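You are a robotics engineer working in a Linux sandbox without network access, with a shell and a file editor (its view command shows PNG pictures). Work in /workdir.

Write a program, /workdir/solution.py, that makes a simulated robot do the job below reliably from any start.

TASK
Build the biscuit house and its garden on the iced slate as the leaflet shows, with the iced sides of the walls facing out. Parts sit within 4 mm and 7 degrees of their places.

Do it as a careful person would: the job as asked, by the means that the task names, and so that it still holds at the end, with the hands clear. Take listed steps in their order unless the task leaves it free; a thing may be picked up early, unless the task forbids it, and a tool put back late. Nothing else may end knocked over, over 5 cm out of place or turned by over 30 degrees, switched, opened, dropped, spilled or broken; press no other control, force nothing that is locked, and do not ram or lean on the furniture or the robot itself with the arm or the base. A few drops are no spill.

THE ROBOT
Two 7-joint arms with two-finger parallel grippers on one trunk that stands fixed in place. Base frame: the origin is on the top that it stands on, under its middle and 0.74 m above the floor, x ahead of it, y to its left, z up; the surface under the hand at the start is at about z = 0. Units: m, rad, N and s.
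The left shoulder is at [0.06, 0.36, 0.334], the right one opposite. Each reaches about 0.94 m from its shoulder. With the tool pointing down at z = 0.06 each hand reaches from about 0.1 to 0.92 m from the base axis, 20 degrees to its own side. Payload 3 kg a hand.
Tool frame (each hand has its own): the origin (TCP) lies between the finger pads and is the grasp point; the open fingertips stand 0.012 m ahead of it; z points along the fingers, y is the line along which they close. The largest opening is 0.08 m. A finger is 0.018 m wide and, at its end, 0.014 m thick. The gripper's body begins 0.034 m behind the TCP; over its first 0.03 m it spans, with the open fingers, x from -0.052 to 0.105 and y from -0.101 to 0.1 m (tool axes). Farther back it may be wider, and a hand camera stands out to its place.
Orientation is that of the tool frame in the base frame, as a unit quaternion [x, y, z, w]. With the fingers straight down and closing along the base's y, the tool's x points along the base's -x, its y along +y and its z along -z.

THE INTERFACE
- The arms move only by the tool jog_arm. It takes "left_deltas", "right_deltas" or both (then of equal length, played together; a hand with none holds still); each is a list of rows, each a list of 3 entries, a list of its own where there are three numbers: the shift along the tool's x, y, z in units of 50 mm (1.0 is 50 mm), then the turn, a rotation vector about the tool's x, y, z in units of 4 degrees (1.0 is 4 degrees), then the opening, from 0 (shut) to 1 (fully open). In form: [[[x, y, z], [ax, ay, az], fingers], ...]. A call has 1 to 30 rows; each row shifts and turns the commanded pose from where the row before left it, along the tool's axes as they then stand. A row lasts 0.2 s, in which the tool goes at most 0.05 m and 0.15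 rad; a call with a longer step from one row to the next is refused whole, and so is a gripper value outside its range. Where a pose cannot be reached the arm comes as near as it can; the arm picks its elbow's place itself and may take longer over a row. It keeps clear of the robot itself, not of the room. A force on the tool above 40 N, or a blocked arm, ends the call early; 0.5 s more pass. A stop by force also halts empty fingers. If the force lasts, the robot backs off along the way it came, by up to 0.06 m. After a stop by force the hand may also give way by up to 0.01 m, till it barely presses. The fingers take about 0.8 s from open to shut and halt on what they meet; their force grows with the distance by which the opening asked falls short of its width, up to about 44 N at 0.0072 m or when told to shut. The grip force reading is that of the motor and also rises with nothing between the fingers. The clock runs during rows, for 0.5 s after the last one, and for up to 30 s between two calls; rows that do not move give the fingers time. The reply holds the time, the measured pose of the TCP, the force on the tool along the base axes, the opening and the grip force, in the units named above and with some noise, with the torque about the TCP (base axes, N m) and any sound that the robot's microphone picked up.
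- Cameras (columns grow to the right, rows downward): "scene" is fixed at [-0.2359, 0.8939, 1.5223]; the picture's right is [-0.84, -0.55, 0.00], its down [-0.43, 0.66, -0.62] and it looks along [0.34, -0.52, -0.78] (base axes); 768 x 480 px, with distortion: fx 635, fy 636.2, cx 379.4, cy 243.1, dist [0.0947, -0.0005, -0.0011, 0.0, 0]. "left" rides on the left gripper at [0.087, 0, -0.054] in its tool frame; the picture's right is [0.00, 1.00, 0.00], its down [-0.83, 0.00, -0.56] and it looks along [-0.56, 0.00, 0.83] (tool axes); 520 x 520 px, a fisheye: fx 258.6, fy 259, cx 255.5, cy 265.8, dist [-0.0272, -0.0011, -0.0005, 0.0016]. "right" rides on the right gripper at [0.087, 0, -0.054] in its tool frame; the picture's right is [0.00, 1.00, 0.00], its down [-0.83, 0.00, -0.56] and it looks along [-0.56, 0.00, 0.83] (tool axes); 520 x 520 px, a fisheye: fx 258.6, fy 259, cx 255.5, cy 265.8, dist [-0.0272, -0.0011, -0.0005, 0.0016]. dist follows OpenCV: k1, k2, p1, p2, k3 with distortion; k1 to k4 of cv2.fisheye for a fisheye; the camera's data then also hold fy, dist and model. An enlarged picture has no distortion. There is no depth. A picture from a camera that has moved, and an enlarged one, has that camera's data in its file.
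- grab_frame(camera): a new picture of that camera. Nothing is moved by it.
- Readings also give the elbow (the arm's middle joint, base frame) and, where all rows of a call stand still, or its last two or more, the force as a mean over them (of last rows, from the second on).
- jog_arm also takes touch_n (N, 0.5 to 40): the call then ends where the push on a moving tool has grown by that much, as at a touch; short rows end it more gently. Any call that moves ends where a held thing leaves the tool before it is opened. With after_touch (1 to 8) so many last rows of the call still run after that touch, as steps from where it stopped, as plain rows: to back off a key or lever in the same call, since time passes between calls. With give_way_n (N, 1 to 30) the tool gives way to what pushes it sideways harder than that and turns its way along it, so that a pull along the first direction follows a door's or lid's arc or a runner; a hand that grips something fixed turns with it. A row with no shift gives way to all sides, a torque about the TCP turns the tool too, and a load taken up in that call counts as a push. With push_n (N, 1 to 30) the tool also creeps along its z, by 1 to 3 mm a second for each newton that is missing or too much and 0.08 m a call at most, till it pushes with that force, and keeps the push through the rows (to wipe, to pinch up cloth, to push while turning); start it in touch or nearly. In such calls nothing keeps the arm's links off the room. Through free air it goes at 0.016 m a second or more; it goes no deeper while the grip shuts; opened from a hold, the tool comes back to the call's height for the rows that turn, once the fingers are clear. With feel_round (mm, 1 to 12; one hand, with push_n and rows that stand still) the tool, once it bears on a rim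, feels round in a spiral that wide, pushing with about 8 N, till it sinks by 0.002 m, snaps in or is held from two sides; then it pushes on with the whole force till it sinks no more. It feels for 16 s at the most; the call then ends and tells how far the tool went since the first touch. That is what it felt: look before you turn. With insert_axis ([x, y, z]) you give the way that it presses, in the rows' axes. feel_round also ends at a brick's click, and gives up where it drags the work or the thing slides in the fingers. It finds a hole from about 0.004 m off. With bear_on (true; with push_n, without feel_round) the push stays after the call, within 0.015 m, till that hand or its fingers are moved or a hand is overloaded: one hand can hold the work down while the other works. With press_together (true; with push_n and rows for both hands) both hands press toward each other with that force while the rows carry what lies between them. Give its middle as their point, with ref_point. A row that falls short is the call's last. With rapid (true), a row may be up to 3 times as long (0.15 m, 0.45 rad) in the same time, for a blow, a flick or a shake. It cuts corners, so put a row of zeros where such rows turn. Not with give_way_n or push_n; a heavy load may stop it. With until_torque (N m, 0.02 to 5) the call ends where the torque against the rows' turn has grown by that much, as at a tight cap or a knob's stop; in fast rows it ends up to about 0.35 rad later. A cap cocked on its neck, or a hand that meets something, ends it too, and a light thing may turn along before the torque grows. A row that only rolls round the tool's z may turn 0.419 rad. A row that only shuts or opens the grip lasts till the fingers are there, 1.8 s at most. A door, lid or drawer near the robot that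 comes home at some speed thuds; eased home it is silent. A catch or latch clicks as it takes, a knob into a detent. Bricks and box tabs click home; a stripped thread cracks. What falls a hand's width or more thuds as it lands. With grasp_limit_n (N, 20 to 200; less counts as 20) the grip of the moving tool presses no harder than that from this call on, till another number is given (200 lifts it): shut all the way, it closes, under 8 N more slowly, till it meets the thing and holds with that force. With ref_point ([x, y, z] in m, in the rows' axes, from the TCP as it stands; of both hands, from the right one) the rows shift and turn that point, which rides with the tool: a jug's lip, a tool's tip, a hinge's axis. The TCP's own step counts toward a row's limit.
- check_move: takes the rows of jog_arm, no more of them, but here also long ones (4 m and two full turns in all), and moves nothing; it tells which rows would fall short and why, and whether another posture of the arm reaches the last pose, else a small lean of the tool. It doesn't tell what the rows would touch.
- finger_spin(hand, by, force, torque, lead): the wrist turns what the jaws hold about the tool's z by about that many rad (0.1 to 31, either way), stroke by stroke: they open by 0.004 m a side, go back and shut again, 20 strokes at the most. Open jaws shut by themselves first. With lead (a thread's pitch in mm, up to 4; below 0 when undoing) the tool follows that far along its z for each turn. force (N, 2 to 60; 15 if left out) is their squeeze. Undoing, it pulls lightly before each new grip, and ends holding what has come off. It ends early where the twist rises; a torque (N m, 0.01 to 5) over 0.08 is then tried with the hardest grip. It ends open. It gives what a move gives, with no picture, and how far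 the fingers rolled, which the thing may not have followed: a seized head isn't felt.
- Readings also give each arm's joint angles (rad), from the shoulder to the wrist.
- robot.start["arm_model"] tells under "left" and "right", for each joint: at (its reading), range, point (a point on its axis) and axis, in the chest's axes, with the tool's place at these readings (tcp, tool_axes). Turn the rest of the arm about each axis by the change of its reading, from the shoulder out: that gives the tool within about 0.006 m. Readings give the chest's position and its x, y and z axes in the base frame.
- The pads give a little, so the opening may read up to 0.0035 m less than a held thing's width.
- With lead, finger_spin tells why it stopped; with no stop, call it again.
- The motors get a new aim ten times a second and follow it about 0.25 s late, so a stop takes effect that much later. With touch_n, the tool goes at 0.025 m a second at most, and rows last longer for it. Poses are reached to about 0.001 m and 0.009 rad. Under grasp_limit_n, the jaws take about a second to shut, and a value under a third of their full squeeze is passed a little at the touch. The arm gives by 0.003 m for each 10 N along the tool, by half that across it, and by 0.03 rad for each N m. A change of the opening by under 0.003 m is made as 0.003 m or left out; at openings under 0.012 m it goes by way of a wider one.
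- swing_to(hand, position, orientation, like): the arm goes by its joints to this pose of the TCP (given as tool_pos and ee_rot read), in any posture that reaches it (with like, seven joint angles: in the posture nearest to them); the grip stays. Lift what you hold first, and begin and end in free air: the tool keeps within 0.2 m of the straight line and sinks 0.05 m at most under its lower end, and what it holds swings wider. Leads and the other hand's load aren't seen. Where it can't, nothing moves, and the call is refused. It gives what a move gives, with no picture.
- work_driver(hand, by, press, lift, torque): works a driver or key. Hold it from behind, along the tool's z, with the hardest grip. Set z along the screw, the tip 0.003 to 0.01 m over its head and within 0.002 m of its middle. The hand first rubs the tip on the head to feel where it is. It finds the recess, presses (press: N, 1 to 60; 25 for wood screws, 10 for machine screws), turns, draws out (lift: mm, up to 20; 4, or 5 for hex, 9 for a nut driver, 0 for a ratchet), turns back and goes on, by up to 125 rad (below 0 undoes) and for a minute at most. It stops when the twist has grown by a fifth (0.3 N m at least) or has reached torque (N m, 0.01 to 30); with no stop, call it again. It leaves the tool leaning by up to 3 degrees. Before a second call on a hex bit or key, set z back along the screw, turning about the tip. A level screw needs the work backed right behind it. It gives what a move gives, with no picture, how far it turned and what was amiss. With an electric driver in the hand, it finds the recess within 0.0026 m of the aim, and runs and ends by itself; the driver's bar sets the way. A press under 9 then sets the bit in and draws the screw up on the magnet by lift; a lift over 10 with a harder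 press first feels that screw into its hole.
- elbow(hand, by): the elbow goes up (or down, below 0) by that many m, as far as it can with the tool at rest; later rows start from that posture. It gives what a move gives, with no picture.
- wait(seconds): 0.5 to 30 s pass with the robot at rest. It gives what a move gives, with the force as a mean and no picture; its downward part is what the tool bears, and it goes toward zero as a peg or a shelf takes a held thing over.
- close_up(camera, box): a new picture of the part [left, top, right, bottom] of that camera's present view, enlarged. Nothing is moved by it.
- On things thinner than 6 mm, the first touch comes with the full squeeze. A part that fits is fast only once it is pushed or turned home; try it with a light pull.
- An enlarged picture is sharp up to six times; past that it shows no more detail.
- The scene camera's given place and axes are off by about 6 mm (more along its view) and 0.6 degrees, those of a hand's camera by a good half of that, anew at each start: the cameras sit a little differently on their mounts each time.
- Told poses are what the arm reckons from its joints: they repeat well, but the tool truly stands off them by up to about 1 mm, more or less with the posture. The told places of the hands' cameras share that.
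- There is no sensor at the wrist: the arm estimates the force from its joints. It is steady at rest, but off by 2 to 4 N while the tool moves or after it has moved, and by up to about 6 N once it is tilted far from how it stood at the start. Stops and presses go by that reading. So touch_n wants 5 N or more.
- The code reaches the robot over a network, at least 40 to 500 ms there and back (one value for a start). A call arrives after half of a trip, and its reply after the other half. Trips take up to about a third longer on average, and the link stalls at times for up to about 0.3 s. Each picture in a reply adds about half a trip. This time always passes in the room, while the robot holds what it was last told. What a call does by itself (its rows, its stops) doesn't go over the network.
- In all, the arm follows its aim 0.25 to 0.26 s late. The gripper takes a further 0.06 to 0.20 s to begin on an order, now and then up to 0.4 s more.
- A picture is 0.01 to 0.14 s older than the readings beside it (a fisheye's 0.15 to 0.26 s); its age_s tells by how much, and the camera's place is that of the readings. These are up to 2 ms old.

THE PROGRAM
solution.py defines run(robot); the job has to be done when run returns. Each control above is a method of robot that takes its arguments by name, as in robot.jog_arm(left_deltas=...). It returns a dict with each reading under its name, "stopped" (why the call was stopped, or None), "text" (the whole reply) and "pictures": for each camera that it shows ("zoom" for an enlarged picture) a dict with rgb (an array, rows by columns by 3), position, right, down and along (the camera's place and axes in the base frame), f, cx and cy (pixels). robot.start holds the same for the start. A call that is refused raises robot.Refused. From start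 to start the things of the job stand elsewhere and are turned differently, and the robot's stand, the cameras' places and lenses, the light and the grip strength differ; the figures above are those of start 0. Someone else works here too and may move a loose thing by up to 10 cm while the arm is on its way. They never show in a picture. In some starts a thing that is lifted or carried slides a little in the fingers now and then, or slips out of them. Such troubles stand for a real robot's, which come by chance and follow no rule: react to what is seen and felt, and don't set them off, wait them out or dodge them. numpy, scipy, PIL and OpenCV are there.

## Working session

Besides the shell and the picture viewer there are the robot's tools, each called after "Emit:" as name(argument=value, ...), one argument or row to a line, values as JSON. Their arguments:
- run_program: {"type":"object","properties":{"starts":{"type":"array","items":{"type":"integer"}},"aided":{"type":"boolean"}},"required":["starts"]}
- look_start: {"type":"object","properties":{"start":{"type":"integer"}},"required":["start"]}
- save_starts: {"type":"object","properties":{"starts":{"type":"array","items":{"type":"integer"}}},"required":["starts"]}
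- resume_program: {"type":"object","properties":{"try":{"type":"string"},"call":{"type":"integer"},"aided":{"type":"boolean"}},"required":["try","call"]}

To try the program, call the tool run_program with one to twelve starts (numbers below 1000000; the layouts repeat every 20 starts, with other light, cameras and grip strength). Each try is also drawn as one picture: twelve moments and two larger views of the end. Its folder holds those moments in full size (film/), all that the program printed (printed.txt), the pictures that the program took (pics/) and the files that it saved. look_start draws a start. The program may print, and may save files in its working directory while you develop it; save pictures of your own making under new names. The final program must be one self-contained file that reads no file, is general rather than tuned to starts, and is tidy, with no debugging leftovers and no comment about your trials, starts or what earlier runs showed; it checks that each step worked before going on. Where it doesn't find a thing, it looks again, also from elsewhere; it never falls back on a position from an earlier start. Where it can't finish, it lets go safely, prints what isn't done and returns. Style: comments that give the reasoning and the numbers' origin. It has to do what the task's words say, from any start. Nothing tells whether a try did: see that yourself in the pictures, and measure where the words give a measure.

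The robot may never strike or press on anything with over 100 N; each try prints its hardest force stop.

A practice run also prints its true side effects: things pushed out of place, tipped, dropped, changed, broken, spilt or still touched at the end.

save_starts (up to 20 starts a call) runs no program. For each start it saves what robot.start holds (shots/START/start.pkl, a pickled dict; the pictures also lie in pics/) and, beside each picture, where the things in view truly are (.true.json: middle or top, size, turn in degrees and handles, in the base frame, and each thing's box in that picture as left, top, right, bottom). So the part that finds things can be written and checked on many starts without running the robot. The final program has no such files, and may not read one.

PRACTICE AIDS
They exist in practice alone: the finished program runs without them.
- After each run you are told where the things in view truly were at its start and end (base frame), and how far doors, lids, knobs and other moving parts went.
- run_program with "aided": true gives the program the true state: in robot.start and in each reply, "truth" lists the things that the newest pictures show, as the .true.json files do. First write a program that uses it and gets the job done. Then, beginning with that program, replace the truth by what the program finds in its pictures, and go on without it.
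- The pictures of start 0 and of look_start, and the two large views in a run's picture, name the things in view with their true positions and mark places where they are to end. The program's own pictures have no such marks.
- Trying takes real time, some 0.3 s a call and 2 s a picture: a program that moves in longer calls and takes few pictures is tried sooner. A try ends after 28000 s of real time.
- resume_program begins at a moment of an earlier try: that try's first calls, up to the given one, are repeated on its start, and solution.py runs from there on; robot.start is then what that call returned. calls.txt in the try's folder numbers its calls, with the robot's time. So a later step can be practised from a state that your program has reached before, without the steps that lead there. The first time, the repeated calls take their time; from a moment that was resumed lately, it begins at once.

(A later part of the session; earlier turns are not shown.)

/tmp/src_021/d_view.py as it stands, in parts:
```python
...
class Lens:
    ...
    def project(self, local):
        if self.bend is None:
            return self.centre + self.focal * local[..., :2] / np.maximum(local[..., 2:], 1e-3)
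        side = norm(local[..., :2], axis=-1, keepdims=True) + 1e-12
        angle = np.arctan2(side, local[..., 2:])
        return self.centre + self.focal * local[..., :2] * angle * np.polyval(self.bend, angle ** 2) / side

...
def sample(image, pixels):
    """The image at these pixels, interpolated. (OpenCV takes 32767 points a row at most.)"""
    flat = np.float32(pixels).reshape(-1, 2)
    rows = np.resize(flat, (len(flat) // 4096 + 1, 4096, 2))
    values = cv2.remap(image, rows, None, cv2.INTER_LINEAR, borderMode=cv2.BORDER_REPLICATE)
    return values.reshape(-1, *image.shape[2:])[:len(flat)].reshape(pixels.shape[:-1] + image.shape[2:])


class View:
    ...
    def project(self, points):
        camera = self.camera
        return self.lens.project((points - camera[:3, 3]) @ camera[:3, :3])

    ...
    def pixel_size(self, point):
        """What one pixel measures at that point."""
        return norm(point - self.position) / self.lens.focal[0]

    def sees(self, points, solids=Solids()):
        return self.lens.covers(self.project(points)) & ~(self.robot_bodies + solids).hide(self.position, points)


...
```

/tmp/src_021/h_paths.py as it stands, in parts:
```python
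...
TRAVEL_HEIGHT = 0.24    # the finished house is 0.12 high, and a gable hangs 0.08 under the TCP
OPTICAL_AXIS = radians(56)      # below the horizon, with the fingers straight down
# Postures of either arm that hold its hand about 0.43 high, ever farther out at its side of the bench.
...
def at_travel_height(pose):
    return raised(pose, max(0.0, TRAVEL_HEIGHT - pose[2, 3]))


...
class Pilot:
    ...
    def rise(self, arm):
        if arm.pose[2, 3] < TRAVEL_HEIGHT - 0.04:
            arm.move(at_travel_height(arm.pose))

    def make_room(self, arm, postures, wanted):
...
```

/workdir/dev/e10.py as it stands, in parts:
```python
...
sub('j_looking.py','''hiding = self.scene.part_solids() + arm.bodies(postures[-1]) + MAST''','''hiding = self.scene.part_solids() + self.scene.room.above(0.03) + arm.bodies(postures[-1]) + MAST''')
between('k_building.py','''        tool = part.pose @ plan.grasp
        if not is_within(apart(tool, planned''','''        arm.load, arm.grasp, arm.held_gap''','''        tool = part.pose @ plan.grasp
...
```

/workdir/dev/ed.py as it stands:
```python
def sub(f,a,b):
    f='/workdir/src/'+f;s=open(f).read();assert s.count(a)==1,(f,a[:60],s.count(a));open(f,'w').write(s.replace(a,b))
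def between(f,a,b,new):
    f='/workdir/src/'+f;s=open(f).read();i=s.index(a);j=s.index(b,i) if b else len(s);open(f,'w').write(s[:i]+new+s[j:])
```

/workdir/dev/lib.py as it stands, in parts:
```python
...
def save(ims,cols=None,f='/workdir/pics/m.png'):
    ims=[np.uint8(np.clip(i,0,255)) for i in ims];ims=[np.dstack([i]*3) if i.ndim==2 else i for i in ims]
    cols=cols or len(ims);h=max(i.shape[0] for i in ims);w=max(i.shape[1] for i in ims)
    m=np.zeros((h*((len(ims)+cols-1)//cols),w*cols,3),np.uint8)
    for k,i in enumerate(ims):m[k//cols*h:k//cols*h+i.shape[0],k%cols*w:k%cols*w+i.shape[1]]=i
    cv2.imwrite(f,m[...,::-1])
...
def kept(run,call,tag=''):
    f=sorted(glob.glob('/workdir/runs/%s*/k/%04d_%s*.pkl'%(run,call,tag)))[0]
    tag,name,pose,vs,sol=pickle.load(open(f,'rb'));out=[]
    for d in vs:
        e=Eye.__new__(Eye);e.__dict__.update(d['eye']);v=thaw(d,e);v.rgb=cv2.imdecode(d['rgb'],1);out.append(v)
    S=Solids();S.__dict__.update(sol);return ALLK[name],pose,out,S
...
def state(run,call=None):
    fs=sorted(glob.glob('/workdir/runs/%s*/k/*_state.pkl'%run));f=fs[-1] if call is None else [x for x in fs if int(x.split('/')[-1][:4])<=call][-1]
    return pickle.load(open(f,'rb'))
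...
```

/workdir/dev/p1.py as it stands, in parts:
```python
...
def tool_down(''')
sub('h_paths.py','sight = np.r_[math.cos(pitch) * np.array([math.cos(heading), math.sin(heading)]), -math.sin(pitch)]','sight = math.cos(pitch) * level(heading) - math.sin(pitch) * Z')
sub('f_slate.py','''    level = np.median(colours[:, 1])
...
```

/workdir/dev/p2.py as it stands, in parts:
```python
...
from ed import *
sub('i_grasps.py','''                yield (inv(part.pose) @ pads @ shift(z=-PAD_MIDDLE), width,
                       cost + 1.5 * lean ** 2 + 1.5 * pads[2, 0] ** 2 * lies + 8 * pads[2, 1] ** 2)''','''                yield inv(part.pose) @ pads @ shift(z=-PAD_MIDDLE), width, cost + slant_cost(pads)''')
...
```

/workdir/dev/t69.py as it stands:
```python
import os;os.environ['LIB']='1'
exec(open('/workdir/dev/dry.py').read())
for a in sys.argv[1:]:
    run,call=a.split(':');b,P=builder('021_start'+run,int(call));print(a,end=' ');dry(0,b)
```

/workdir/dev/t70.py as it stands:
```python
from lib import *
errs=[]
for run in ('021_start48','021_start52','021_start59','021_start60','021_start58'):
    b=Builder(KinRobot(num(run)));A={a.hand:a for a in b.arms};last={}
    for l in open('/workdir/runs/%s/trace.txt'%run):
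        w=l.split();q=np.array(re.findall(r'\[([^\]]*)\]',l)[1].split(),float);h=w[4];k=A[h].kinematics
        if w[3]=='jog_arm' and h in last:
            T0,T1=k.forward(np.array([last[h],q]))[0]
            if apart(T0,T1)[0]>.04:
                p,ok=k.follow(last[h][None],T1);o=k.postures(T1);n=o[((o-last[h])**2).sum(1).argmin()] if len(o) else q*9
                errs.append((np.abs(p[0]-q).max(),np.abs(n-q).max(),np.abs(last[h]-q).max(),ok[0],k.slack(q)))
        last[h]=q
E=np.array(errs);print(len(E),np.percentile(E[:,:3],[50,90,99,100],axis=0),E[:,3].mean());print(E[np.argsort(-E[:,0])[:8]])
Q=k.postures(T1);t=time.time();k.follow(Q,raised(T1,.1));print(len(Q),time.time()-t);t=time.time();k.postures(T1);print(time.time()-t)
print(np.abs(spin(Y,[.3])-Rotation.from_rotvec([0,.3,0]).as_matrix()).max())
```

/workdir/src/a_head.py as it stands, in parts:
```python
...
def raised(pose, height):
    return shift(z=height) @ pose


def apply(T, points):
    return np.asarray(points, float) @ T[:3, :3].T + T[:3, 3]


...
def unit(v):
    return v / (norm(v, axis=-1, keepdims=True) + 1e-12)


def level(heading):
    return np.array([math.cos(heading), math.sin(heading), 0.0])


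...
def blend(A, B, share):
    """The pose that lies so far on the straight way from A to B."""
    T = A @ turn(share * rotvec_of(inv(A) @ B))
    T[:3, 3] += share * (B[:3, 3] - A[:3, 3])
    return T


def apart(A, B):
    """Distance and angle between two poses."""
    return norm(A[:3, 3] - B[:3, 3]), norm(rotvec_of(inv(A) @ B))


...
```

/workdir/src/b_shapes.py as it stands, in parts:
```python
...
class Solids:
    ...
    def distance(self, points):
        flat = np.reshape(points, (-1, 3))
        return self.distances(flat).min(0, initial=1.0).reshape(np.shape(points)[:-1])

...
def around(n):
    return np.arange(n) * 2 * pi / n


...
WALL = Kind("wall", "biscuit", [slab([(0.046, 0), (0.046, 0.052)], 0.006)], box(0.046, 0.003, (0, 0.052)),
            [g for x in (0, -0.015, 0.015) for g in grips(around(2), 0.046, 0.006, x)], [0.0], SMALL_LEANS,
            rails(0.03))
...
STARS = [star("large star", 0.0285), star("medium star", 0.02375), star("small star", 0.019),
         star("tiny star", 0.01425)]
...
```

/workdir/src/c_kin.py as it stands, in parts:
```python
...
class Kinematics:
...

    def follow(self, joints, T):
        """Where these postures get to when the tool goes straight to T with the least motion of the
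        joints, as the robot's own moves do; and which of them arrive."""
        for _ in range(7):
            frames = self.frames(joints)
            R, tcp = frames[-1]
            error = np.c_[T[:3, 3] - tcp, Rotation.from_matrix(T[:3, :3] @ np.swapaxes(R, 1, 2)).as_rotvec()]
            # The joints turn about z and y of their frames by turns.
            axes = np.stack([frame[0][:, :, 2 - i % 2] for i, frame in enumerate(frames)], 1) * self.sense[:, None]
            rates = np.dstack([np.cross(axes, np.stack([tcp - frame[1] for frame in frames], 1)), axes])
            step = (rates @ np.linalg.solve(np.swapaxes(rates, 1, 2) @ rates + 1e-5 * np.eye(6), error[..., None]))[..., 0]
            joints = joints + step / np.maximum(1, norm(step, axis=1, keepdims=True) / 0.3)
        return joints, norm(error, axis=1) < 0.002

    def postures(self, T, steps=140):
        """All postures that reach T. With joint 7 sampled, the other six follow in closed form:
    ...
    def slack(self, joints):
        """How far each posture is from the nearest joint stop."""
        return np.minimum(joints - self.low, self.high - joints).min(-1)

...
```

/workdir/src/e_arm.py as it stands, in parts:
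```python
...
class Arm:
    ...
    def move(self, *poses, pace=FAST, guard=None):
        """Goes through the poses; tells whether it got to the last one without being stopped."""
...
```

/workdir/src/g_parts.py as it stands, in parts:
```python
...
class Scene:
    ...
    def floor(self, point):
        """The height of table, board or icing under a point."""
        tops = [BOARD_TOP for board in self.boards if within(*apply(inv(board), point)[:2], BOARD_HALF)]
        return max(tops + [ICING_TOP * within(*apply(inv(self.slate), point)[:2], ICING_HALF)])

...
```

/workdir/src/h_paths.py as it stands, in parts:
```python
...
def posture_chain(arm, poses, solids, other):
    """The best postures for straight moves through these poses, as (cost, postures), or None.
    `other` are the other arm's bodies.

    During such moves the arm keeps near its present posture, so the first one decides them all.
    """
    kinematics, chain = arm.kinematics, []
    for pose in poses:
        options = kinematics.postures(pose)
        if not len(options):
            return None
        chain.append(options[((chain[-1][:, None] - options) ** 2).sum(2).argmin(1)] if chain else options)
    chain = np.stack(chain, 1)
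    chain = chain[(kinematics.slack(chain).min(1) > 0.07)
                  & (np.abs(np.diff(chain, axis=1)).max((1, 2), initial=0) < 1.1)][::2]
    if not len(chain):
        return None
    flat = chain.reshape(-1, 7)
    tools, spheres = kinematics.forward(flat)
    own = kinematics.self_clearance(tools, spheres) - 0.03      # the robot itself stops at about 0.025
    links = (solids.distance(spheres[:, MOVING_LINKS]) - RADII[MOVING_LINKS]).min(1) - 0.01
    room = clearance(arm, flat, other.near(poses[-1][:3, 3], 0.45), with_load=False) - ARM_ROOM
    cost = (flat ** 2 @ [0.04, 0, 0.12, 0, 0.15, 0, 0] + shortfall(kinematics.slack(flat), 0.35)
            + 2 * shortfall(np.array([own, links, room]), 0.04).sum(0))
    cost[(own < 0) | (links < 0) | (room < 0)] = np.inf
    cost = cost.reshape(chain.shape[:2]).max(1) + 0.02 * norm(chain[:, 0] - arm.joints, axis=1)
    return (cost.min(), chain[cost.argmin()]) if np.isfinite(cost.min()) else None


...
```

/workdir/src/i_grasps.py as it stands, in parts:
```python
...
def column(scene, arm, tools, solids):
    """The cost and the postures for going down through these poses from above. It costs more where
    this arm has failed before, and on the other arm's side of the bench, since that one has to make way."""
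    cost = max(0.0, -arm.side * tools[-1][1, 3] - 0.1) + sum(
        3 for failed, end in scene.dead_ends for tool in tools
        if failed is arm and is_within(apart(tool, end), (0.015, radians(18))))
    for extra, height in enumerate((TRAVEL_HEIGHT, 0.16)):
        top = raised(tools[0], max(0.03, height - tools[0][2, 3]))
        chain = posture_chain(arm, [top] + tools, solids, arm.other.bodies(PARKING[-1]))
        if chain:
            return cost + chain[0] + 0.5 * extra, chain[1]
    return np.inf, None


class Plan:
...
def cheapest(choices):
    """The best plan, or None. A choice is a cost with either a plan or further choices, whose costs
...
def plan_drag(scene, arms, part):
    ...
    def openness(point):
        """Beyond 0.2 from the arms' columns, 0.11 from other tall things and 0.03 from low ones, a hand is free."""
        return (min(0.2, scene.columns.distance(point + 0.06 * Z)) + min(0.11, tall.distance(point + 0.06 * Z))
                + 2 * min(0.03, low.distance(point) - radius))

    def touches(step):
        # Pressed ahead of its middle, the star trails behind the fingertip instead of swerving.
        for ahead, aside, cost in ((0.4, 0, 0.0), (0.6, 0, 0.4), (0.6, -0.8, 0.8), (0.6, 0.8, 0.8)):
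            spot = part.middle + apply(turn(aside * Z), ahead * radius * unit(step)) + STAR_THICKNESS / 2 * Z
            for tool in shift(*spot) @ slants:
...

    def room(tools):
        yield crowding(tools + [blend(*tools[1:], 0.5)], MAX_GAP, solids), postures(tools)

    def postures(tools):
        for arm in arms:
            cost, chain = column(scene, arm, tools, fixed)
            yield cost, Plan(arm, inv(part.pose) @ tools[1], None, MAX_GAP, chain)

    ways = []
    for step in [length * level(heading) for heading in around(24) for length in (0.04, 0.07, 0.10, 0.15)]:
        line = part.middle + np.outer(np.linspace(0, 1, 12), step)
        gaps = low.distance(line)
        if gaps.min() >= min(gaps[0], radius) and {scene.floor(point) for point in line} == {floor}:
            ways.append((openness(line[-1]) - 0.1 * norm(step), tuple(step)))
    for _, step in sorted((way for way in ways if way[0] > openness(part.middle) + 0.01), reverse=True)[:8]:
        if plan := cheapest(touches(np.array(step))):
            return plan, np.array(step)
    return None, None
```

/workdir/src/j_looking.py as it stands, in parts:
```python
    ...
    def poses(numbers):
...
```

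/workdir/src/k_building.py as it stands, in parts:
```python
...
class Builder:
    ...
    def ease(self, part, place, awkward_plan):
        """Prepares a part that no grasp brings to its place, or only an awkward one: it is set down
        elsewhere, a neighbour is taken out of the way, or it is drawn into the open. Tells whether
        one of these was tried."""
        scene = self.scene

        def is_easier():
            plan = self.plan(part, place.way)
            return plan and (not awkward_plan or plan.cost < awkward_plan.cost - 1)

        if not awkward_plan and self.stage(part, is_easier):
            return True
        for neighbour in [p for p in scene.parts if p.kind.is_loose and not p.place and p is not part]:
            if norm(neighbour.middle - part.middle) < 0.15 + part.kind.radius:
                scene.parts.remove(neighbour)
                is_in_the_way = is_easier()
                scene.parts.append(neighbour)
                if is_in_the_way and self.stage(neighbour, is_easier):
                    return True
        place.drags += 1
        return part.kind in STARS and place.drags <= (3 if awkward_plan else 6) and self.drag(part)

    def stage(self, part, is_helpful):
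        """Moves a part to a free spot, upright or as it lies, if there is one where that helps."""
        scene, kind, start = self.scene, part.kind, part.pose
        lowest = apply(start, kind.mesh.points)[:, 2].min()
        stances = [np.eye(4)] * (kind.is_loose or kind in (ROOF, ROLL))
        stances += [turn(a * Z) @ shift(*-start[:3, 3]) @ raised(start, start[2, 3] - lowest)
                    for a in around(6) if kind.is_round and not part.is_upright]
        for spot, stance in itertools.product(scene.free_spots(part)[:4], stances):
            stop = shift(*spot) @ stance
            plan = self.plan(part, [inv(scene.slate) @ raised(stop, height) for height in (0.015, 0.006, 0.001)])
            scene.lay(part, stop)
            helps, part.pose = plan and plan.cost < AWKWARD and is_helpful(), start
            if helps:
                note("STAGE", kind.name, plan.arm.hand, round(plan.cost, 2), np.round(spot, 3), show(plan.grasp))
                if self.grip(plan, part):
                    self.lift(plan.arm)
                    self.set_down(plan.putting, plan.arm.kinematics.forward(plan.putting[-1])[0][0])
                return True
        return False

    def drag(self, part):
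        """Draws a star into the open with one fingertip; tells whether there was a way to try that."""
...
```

```bash
cd /workdir; export OMP_NUM_THREADS=1; python - <<'E'
import sys;sys.path.insert(0,'dev')
from ed import *
between('h_paths.py','    kinematics, chain = arm.kinematics, []','    flat = chain.reshape','''    kinematics = arm.kinematics
    chain = kinematics.postures(poses[0])[::2, None]
    for pose in poses:
        if not len(chain):
            return None
        joints, arrived = kinematics.follow(chain[:, -1], pose)
        chain = np.concatenate([chain, joints[:, None]], 1)[arrived & (kinematics.slack(joints) > 0.07)]
    if not len(chain := chain[:, 1:]):
        return None
''')
sub('c_kin.py','''            error = np.c_[T[:3, 3] - tcp, Rotation.from_matrix(T[:3, :3] @ np.swapaxes(R, 1, 2)).as_rotvec()]
''','''            error = np.c_[T[:3, 3] - tcp, np.cross(R, T[:3, :3], axis=-2).sum(2) / 2]
            if np.abs(error).max() < 0.001:
                break
''')
sub('c_kin.py','return joints, norm(error, axis=1) < 0.002','return joints, np.abs(error).max(1) < 0.001')
sub('i_grasps.py','''    ways = []
    for step in [length * level(heading) for heading in around(24) for length in (0.04, 0.07, 0.10, 0.15)]:
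        line = part.middle + np.outer(np.linspace(0, 1, 12), step)
        gaps = low.distance(line)
        if gaps.min() >= min(gaps[0], radius) and {scene.floor(point) for point in line} == {floor}:
            ways.append((openness(line[-1]) - 0.1 * norm(step), tuple(step)))
    for _, step in sorted((way for way in ways if way[0] > openness(part.middle) + 0.01), reverse=True)[:8]:
        if plan := cheapest(touches(np.array(step))):
            return plan, np.array(step)
    return None, None
''','''    def gain(step):
        line = part.middle + np.outer(np.linspace(0, 1, 12), step)
        gaps = low.distance(line)
        is_free = gaps.min() >= min(gaps[0], radius) and {scene.floor(point) for point in line} == {floor}
        return is_free * (openness(line[-1]) - openness(line[0]) - 0.1 * norm(step))

    ways = [step for length in (0.03, 0.06, 0.10, 0.15)
            for step in sorted((length * level(heading) for heading in around(24)), key=gain)[-2:]]
    for step in sorted(ways, key=gain, reverse=True):
        if gain(step) > 0.01 and (plan := cheapest(touches(step))):
            return plan, step
    return None, None
''')
between('k_building.py','        for neighbour in [p for p in scene.parts if p.kind.is_loose','    def stage(','''        neighbours = sorted((p for p in scene.parts if p.kind.is_loose and not p.place and p is not part
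                             and norm(p.middle - part.middle) < 0.15 + part.kind.radius),
                            key=lambda p: norm(p.middle - part.middle))
        for neighbour in neighbours:
            scene.parts.remove(neighbour)
            is_in_the_way = is_easier()
            scene.parts.append(neighbour)
            if is_in_the_way and self.stage(neighbour, is_easier):
                return True
        place.drags += 1
        if part.kind in STARS and place.drags <= (3 if awkward_plan else 6) and self.drag(part):
            return True
        # It may take more than one neighbour to make room.
        return not awkward_plan and any(self.stage(p, lambda: norm(p.middle - part.middle) > 0.2) for p in neighbours)

''')
E
cd dev; python t70.py; (python t69.py 48:594 60:534 60:716 > /tmp/a.txt 2>&1 &  python t69.py 54:882 52:807 59:693 > /tmp/b.txt 2>&1; wait); cat /tmp/a.txt /tmp/b.txt | cut -c1-900
```

```text
376 [[0.0088 0.0424 0.277 ]
 [0.0406 0.1583 0.523 ]
 [0.0976 0.7617 0.794 ]
 [0.6175 1.2204 1.4   ]] 0.9946808510638298
[[0.6175 0.7512 1.4    0.     0.1779]
 [0.6149 0.0116 0.816  1.     0.005 ]
 [0.2028 0.086  0.422  1.     0.0037]
 [0.0996 0.0209 0.279  1.     0.5849]
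 [0.0969 0.0055 0.098  1.     0.4919]
 [0.0948 0.337  0.494  1.     0.288 ]
 [0.0885 0.1065 0.577  1.     0.2129]
 [0.0859 0.0804 0.245  1.     0.112 ]]
62 0.003962039947509766
0.0013337135314941406
1.1102230246251565e-16
48:594 0 done 16 swings 92 len 122 zmax 0.52 cpu 252 | STAGE tiny star left 2.83 [ 0.27 -0.16  0.01] [1 -0 16 -177 0 31]; no route right; STAGE meringue tip right 2.24 [0.27 0.3  0.01] [1 0 21 170 34 -30]; DRAG medium star right 3.48 [0.145 0.039 0.   ] [209 -393 32 28 -126 5]
60:534 0 done 16 swings 57 len 82 zmax 0.52 cpu 133 | DRAG tiny star right 2.61 [0.1 0.  0. ] [206 -479 33 20 -138 -3]; STAGE meringue tip right 2.99 [ 0.27 -0.32  0.01] [0 2 21 98 -120 26]; tiny star right 3.6; !jog unreachable right[311 -530 135 95 132 -17]; !near right 0.462 own -0.013; !jog unreachable right[311 -530 136 95 132 -17]; !near right 0.462 own -0.013; !jog unreachable right[311 -530 136 95 132 -17]; !near right 0.462 own -0.013
60:716 0 done 16 swings 51 len 67 zmax 0.50 cpu 151 | STAGE meringue tip right 3.75 [ 0.27 -0.42  0.01] [0 2 21 92 -112 34]; STAGE meringue tip right 1.69 [ 0.27 -0.32  0.01] [1 2 21 80 -120 29]; tiny star right 4.0; !jog unreachable right[303 -506 213 98 141 -9]; !jog unreachable right[303 -506 213 98 141 -9]
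54:882 0 done 16 swings 74 len 114 zmax 0.51 cpu 92 | DRAG medium star right 5.14 [0.1 0.  0. ] [193 -368 43 17 -124 -17]; DRAG medium star right 1.04 [0.1 0.  0. ] [253 -409 49 81 -112 -5]; medium star right 2.9; tiny star left 2.8
52:807 0 done 16 swings 43 len 59 zmax 0.51 cpu 48 | 
59:693 0 done 16 swings 48 len 55 zmax 0.46 cpu 30 | 
```

```bash
cd /workdir; export OMP_NUM_THREADS=1; python - <<'E'
import sys;sys.path.insert(0,'dev')
from ed import *
sub('c_kin.py','''    def follow(self, joints, T):
        """Where these postures get to when the tool goes straight to T with the least motion of the
        joints, as the robot's own moves do; and which of them arrive."""
        for _ in range(7):
''','''    def follow(self, starts, poses):
        """The postures every 0.06 m on straight moves through these poses, one row for each start
        that gets through well clear of the joints' stops."""
        chains = starts[:, None]
        for start, end in zip(poses, poses[1:]):
            length, angle = apart(start, end)
            for share in np.linspace(0, 1, int(max(length / 0.06, angle / 0.3)) + 2)[1:]:
                joints, arrived = self.reach(chains[:, -1], blend(start, end, share))
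                chains = np.concatenate([chains, joints[:, None]], 1)[arrived & (self.slack(joints) > 0.07)]
        return chains

    def reach(self, joints, T):
        """Takes these postures to a pose nearby with the least motion of the joints, as the robot's
        own moves do; also tells which of them arrive."""
        for _ in range(5):
''')
sub('c_kin.py','if np.abs(error).max() < 0.001:','if (np.abs(error) < 0.001).all():')
sub('c_kin.py','/ 0.3)\n        return joints','/ 0.25)\n        return joints')
between('h_paths.py','    chain = kinematics.postures(poses[0])[::2, None]','    flat = chain.reshape','''    starts = kinematics.postures(poses[0])
    chain = kinematics.follow(starts[kinematics.slack(starts) > 0.07][::2], poses)
    if not len(chain):
        return None
''')
sub('h_paths.py','''        if arm.pose[2, 3] < TRAVEL_HEIGHT - 0.04:
            arm.move(at_travel_height(arm.pose))
''','''        """Takes a low hand straight up; to the full height only if its posture allows that."""
        top, height = at_travel_height(arm.pose), arm.pose[2, 3]
        if height < TRAVEL_HEIGHT - 0.04 and len(arm.kinematics.follow(arm.joints[None], [arm.pose, top])):
            arm.move(top)
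        elif height < LOW_TRAVEL_HEIGHT - 0.01:
            arm.move(raised(arm.pose, LOW_TRAVEL_HEIGHT - height))
''')
sub('h_paths.py','''OPTICAL_AXIS =''','''LOW_TRAVEL_HEIGHT = 0.16    # where the arm can't go straight up that far
OPTICAL_AXIS =''')
sub('i_grasps.py','(TRAVEL_HEIGHT, 0.16)','(TRAVEL_HEIGHT, LOW_TRAVEL_HEIGHT)')
E
cd dev;  (python t69.py 60:534 60:716 > /tmp/a.txt 2>&1 &  python t69.py 54:882 48:594 > /tmp/b.txt 2>&1; wait); cat /tmp/a.txt /tmp/b.txt | cut -c1-900
```

```text
60:534 0 done 16 swings 56 len 78 zmax 0.47 cpu 162 | DRAG tiny star right 2.62 [0.1 0.  0. ] [206 -479 33 20 -138 -3]; STAGE meringue tip right 3.24 [ 0.27 -0.32  0.01] [0 2 21 98 -120 26]; tiny star right 5.4
60:716 0 done 16 swings 59 len 78 zmax 0.50 cpu 197 | STAGE meringue tip right 3.91 [ 0.27 -0.42  0.01] [0 2 21 92 -112 34]; STAGE meringue tip right 1.75 [ 0.27 -0.32  0.01] [1 2 21 80 -120 29]; DRAG tiny star right 0.49 [ 0.026 -0.015  0.   ] [287 -460 33 32 -135 1]; tiny star right 3.3
54:882 0 done 16 swings 70 len 106 zmax 0.53 cpu 121 | DRAG medium star right 5.21 [0.1 0.  0. ] [193 -368 43 17 -124 -17]; DRAG medium star right 1.26 [0.1 0.  0. ] [253 -409 49 81 -112 -5]; medium star right 3.3; tiny star right 2.7
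48:594 0 done 16 swings 88 len 117 zmax 0.52 cpu 297 | STAGE tiny star left 2.83 [ 0.27 -0.16  0.01] [1 -0 16 -177 0 31]; no route right; STAGE meringue tip right 2.24 [0.27 0.3  0.01] [1 0 21 170 34 -30]; DRAG medium star right 3.72 [0.145 0.039 0.   ] [209 -393 32 28 -126 5]; medium star right 2.5
```

```bash
cd /workdir/dev; export OMP_NUM_THREADS=1; (python dry.py 0 1 2 3 4 5 6 7 8 9 > /tmp/a.txt 2>&1 &  python dry.py 10 11 12 13 14 15 16 17 18 19 > /tmp/b.txt 2>&1; wait); cat /tmp/a.txt /tmp/b.txt | cut -c1-500
```

```text
Still running in the background as job /tmp/bash_jobs.1000/e45032d71d98 (pid 9671).
```

```bash
cd /workdir/dev; export OMP_NUM_THREADS=1; cat > t71.py <<'E'
from lib import *
ims=[]
for run in ('021_start59','021_start48'):
  f=sorted(glob.glob('/workdir/runs/%s/k/*survey*'%run))[0];k,T,vs,S=kept(run,int(f.split('/')[-1][:4]),'survey');d=state(run,100)
  for n,P,i in d['parts']:
    if n!='wall':continue
    c=apply(P,WALL.middle);v=max(vs,key=lambda v:v.sees(c[None])[0]*-(unit(v.position-c)@P[:3,1])/v.pixel_size(c))
    x,z=np.meshgrid(np.arange(-.05,.05,.00025),np.arange(.058,-.006,-.00025));im=sample(v.rgb,v.project(apply(P,np.dstack([x,0*x-.003,z])))).copy()
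    for h in (0,.026,.052): im[int((.058-h)/.00025),::4]=(0,0,255)
    ims.append(im)
save(ims,4)
E
python t71.py; cat /tmp/a.txt /tmp/b.txt | cut -c1-500
```

```text
0 done 16 swings 130 len 171 zmax 0.52 cpu 166 | wafer roll right 3.6; DRAG tiny star right 3.09 [0.1 0.  0. ] [189 -506 55 65 -116 -19]; tiny star right 3.7
1 done 12 swings 108 len 159 zmax 0.46 cpu 88 | DRAG medium star right 1.28 [0.1 0.  0. ] [226 -483 41 38 -131 -6]; medium star right 3.2; TROUBLE no meringue tip was found; TROUBLE no meringue tip was found; TROUBLE no meringue tip was found
2 done 16 swings 130 len 171 zmax 0.52 cpu 135 | wafer roll right 3.2; tiny star right 3.9
3 done 16 swings 120 len 158 zmax 0.48 cpu 168 | tiny star right 2.5; no route left
4 done 16 swings 121 len 161 zmax 0.52 cpu 158 | wafer roll left 2.5; no route right
5 done 16 swings 133 len 180 zmax 0.54 cpu 196 | wafer roll left 3.7; large star left 2.9; DRAG tiny star right 1.88 [0.1 0.  0. ] [213 -503 55 65 -116 -19]; no route left; tiny star right 3.7
6 done 16 swings 133 len 163 zmax 0.52 cpu 207 | STAGE snowman left 0.84 [0.29 0.28 0.01] [1 2 41 76 -132 20]
7 done 16 swings 134 len 185 zmax 0.53 cpu 142 | wafer roll left 2.8; DRAG medium star right 2.76 [0.15 0.   0.  ] [226 -386 47 44 -125 -12]; medium star right 3.7
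10 done 16 swings 163 len 203 zmax 0.52 cpu 198 | wafer roll left 3.0; DRAG tiny star right 1.12 [0.1 0.  0. ] [280 -365 35 10 -149 -10]; tiny star left 2.6; fence right 5.0; no route left
11 done 16 swings 156 len 196 zmax 0.51 cpu 291 | wafer roll right 3.1; large star left 6.0; DRAG tiny star right 0.86 [0.06 0.   0.  ] [249 -491 41 49 -127 -1]; tiny star right 4.2; STAGE meringue tip right 2.87 [0.43 0.06 0.  ] [-5 0 10 -0 80 -0]; meringue tip right 3.6; no route left; no route left; no route left; no route left; unwatched meringue tip
12 done 16 swings 160 len 218 zmax 0.55 cpu 263 | wafer roll right 3.6; DRAG medium star right 1.05 [0.06 0.   0.  ] [235 -499 49 71 -119 -9]; medium star right 9.3; no route right; no route right; no route right; no route left; tiny star right 3.1
13 done 16 swings 132 len 157 zmax 0.50 cpu 180 | STAGE snowman left 0.72 [0.29 0.28 0.01] [1 -2 41 -76 -132 -20]; wafer roll left 2.5; tiny star left 2.8; no route right
14 done 16 swings 142 len 173 zmax 0.53 cpu 151 | wafer roll left 4.2; DRAG medium star right 5.76 [0.15 0.   0.  ] [192 -368 43 17 -124 -17]; STAGE medium star left 4.41 [ 0.29 -0.16  0.01] [1 -1 16 -146 84 26]; no route right; tiny star right 2.5
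15 done 16 swings 137 len 186 zmax 0.51 cpu 187 | STAGE snowman right 1.0 [ 0.31 -0.26  0.01] [-0 -1 41 -116 -116 -21]; wafer roll left 4.8; medium star right 2.7; DRAG small star right 1.63 [0.1 0.  0. ] [232 -450 47 54 -120 -7]; small star right 3.6
```

View /workdir/pics/m.png

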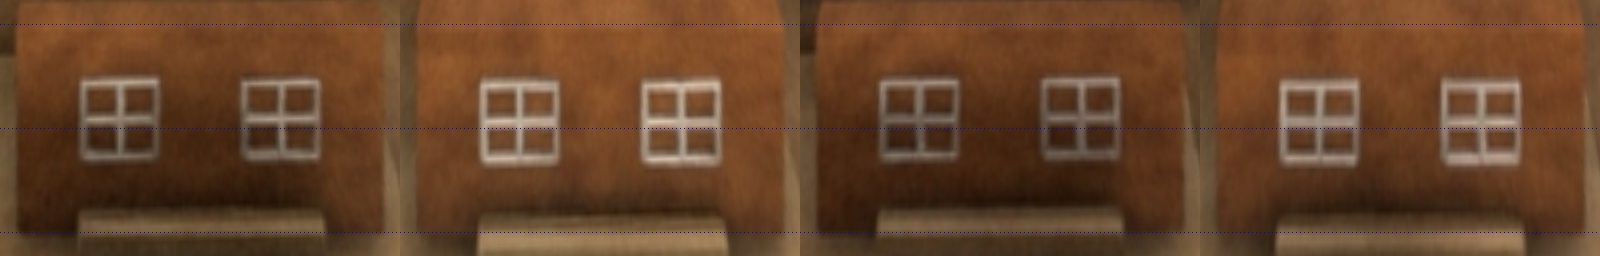

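```bash
sleep 420; tail -qn 2 /tmp/a.txt | cut -c1-500; tail -n 4 /tmp/b.txt | cut -c1-500; pgrep -f dry.py
```

```text
8 done 16 swings 139 len 192 zmax 0.52 cpu 208 | DRAG medium star right 6.55 [0.15 0.   0.  ] [206 -395 47 42 -112 -10]; STAGE meringue tip right 1.09 [ 0.29 -0.16  0.01] [1 0 21 -0 -160 -0]; DRAG medium star right 0.5 [0.026 0.015 0.   ] [328 -411 34 66 -123 15]; medium star right 2.6
9 done 16 swings 144 len 186 zmax 0.51 cpu 200 | wafer roll left 2.5; DRAG tiny star right 1.82 [0.097 0.026 0.   ] [243 -402 47 54 -120 -7]; tiny star left 2.7
13 done 16 swings 132 len 157 zmax 0.50 cpu 180 | STAGE snowman left 0.72 [0.29 0.28 0.01] [1 -2 41 -76 -132 -20]; wafer roll left 2.5; tiny star left 2.8; no route right
14 done 16 swings 142 len 173 zmax 0.53 cpu 151 | wafer roll left 4.2; DRAG medium star right 5.76 [0.15 0.   0.  ] [192 -368 43 17 -124 -17]; STAGE medium star left 4.41 [ 0.29 -0.16  0.01] [1 -1 16 -146 84 26]; no route right; tiny star right 2.5
15 done 16 swings 137 len 186 zmax 0.51 cpu 187 | STAGE snowman right 1.0 [ 0.31 -0.26  0.01] [-0 -1 41 -116 -116 -21]; wafer roll left 4.8; medium star right 2.7; DRAG small star right 1.63 [0.1 0.  0. ] [232 -450 47 54 -120 -7]; small star right 3.6
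16 done 16 swings 134 len 165 zmax 0.56 cpu 189 | no route left; wafer roll left 2.5
9675
```

```bash
cd /workdir; ps aux | grep -E "dry|python" | head; cat /tmp/b.txt | tail -30; wc -l src/*.py; cat dev/mk.sh; cat dev/hooks.py
```

```text
agent    10058  0.0  0.0   4320  2648 ?        S    16:48   0:00 grep -E dry|python
10 done 16 swings 163 len 203 zmax 0.52 cpu 198 | wafer roll left 3.0; DRAG tiny star right 1.12 [0.1 0.  0. ] [280 -365 35 10 -149 -10]; tiny star left 2.6; fence right 5.0; no route left
11 done 16 swings 156 len 196 zmax 0.51 cpu 291 | wafer roll right 3.1; large star left 6.0; DRAG tiny star right 0.86 [0.06 0.   0.  ] [249 -491 41 49 -127 -1]; tiny star right 4.2; STAGE meringue tip right 2.87 [0.43 0.06 0.  ] [-5 0 10 -0 80 -0]; meringue tip right 3.6; no route left; no route left; no route left; no route left; unwatched meringue tip
12 done 16 swings 160 len 218 zmax 0.55 cpu 263 | wafer roll right 3.6; DRAG medium star right 1.05 [0.06 0.   0.  ] [235 -499 49 71 -119 -9]; medium star right 9.3; no route right; no route right; no route right; no route left; tiny star right 3.1
13 done 16 swings 132 len 157 zmax 0.50 cpu 180 | STAGE snowman left 0.72 [0.29 0.28 0.01] [1 -2 41 -76 -132 -20]; wafer roll left 2.5; tiny star left 2.8; no route right
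14 done 16 swings 142 len 173 zmax 0.53 cpu 151 | wafer roll left 4.2; DRAG medium star right 5.76 [0.15 0.   0.  ] [192 -368 43 17 -124 -17]; STAGE medium star left 4.41 [ 0.29 -0.16  0.01] [1 -1 16 -146 84 26]; no route right; tiny star right 2.5
15 done 16 swings 137 len 186 zmax 0.51 cpu 187 | STAGE snowman right 1.0 [ 0.31 -0.26  0.01] [-0 -1 41 -116 -116 -21]; wafer roll left 4.8; medium star right 2.7; DRAG small star right 1.63 [0.1 0.  0. ] [232 -450 47 54 -120 -7]; small star right 3.6
16 done 16 swings 134 len 165 zmax 0.56 cpu 189 | no route left; wafer roll left 2.5
17 done 16 swings 176 len 233 zmax 0.54 cpu 278 | wafer roll left 3.0; DRAG medium star right 1.07 [ 0.052 -0.03   0.   ] [271 -440 44 41 -136 25]; STAGE meringue tip right 1.36 [0.27 0.16 0.01] [2 -1 21 -29 -147 -8]; DRAG small star right 0.94 [ 0.075 -0.13   0.   ] [250 -288 44 -17 -139 -17]; DRAG tiny star right 0.77 [ 0.097 -0.026  0.   ] [248 -403 51 -9 -138 -24]; snowman right 3.3
18 done 16 swings 130 len 169 zmax 0.48 cpu 271 | DRAG medium star right 1.36 [0.1 0.  0. ] [246 -408 55 75 -109 -14]; STAGE meringue tip right 1.09 [ 0.29 -0.16  0.01] [1 0 21 -0 -160 -0]; medium star left 2.8; no route right; no route right; no route right; no route right; unwatched medium star
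19 done 16 swings 147 len 184 zmax 0.51 cpu 171 | STAGE snowman left 1.12 [0.27 0.26 0.01] [-2 -1 41 -161 -43 -43]; wafer roll left 3.0; DRAG medium star right 1.13 [0.1 0.  0. ] [250 -402 49 71 -119 -9]; medium star right 5.8; tiny star left 2.7
   103 src/a_head.py
   332 src/b_shapes.py
   132 src/c_kin.py
   142 src/d_view.py
   155 src/e_arm.py
   212 src/f_slate.py
   345 src/g_parts.py
   184 src/h_paths.py
   171 src/i_grasps.py
   284 src/j_looking.py
   380 src/k_building.py
  2440 total
cd /workdir && cat src/*.py dev/hooks.py $1 > solution.py && python -c "import ast;ast.parse(open('solution.py').read())" && python -m pyflakes solution.py 2>/dev/null | grep -v redefinition | head


# ---- development hooks
import pickle,time,traceback,os
np.set_printoptions(precision=4,suppress=True,linewidth=200)
LOG=open('log.txt','w');CALLS=[0];T0=time.time();CLOCK=[0]
os.makedirs('k',exist_ok=True)
TROUBLES=[0]
def note(*w):
    TROUBLES[0]+=w[0]=='TROUBLE'
    print('%4d'%CALLS[0],*w,file=LOG,flush=True)
def show(T): return '['+' '.join('%.1f'%v for v in np.r_[T[:3,3]*1000,np.degrees(rotvec_of(T))])+']'
def freeze(v): return {k:x for k,x in v.__dict__.items() if k not in('open_pixels','colour_odds')}|{'lens':v.lens.__dict__,'eye':{k:x for k,x in v.eye.__dict__.items() if k!='lens'},'robot_bodies':v.robot_bodies.__dict__,'rgb':cv2.imencode('.png',v.rgb)[1]}
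def keep(tag,kind,pose,views,solids):
    pickle.dump((tag,kind.name,pose,[freeze(v) for v in views],solids.__dict__),open('k/%04d_%s_%s.pkl'%(CALLS[0],tag,kind.name.replace(' ','')),'wb'))
TRACE=open('trace.txt','w')
USUAL=('head pan','clock','left_','right_','chest','stops so far','left joints allow','right joints allow')
CAP=[6000];MAXT=[4]
class Cap(BaseException): pass
_call=Arm.call
def call(self,control,**a):
    CALLS[0]+=1
    if time.time()-T0>CAP[0] or TROUBLES[0]>MAXT[0]: raise Cap()
    try: r=_call(self,control,**a)
    except Trouble:
        note('SLIP at',control,self.hand,show(self.pose),'other',show(self.other.pose),'clock',CLOCK[0]);raise
    CLOCK[0]=r.get('clock',CLOCK[0])
    odd=[l for l in r['text'].splitlines() if not l.startswith(USUAL)]
    print(CALLS[0],CLOCK[0],round(time.time()-T0),control,self.hand,show(self.pose),self.joints,a.get('like') and np.array(a['like']),self.gap,r.get(self.hand+'_ft_force'),odd if control not in('close_up','grab_frame') else '',file=TRACE,flush=True)
    if control not in('close_up','grab_frame','check_move') and odd: note('   !!',control,self.hand,' | '.join(odd)[:330],'F',r.get(self.hand+'_ft_force'),'gap',self.gap)
    return r
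Arm.call=call
_read=Scene.read_bench
def read_bench(self,views):
    keep('survey',WALL,self.slate,views,self.part_solids());_read(self,views)
Scene.read_bench=read_bench
def all_places(b): return b.places
def dump_state(b):
    s=b.scene;P=all_places(b)
    pickle.dump(dict(eyes=[(a.eye.correction,a.eye.white) for a in b.arms],slate=s.slate,boards=s.boards,racks=s.racks.__dict__,room=s.room.__dict__,area=s.area,joints=[a.joints for a in b.arms],
        parts=[(p.kind.name,p.pose,P.index(p.place) if p.place in P else None) for p in s.parts],done=[p.part is not None for p in P]),open('k/%04d_state.pkl'%CALLS[0],'wb'))
def load_state(b,f):
    d=pickle.load(open(f,'rb'));s=b.scene;P=all_places(b);K={p.kind.name:p.kind for p in P}
    for a,e in zip(b.arms,d['eyes']):a.eye.correction,a.eye.white=e
    s.slate,s.boards,s.area=d['slate'],d['boards'],d['area'];s.racks=Solids();s.racks.__dict__.update(d['racks']);s.room=Solids();s.room.__dict__.update(d['room'])
    s.parts=[]
    for p,x in zip(P,d['done']):p.part=x or None
    for n,T,i in d['parts']:
        p=Part(K[n],T);s.parts.append(p)
        if i is not None:p.place=P[i];P[i].part=p;P[i].is_done=True
    return d
_fill=Builder.fill
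def fill(self,place):
    dump_state(self);note('== FILL',place.kind.name,'clock',CLOCK[0],'real',round(time.time()-T0));return _fill(self,place)
Builder.fill=fill
def layout(robot):
    return min(range(20),key=lambda n:norm(np.subtract(pickle.load(open('/workdir/shots/%d/start.pkl'%n,'rb'))['left_tool_pos'],robot.start['left_tool_pos'])))
_run=run
def run(robot):
    note('cwd',os.getcwd(),'layout',int(os.getcwd().split('start')[-1].split('_')[0])%20)
    try:_run(robot)
    except Cap: note('CAP');print('dev cap')
    except Exception: note(traceback.format_exc());print(traceback.format_exc()[-600:])
    note('END real',round(time.time()-T0),'cpu',round(time.process_time()),'MB',__import__('resource').getrusage(0).ru_maxrss//1000)
```

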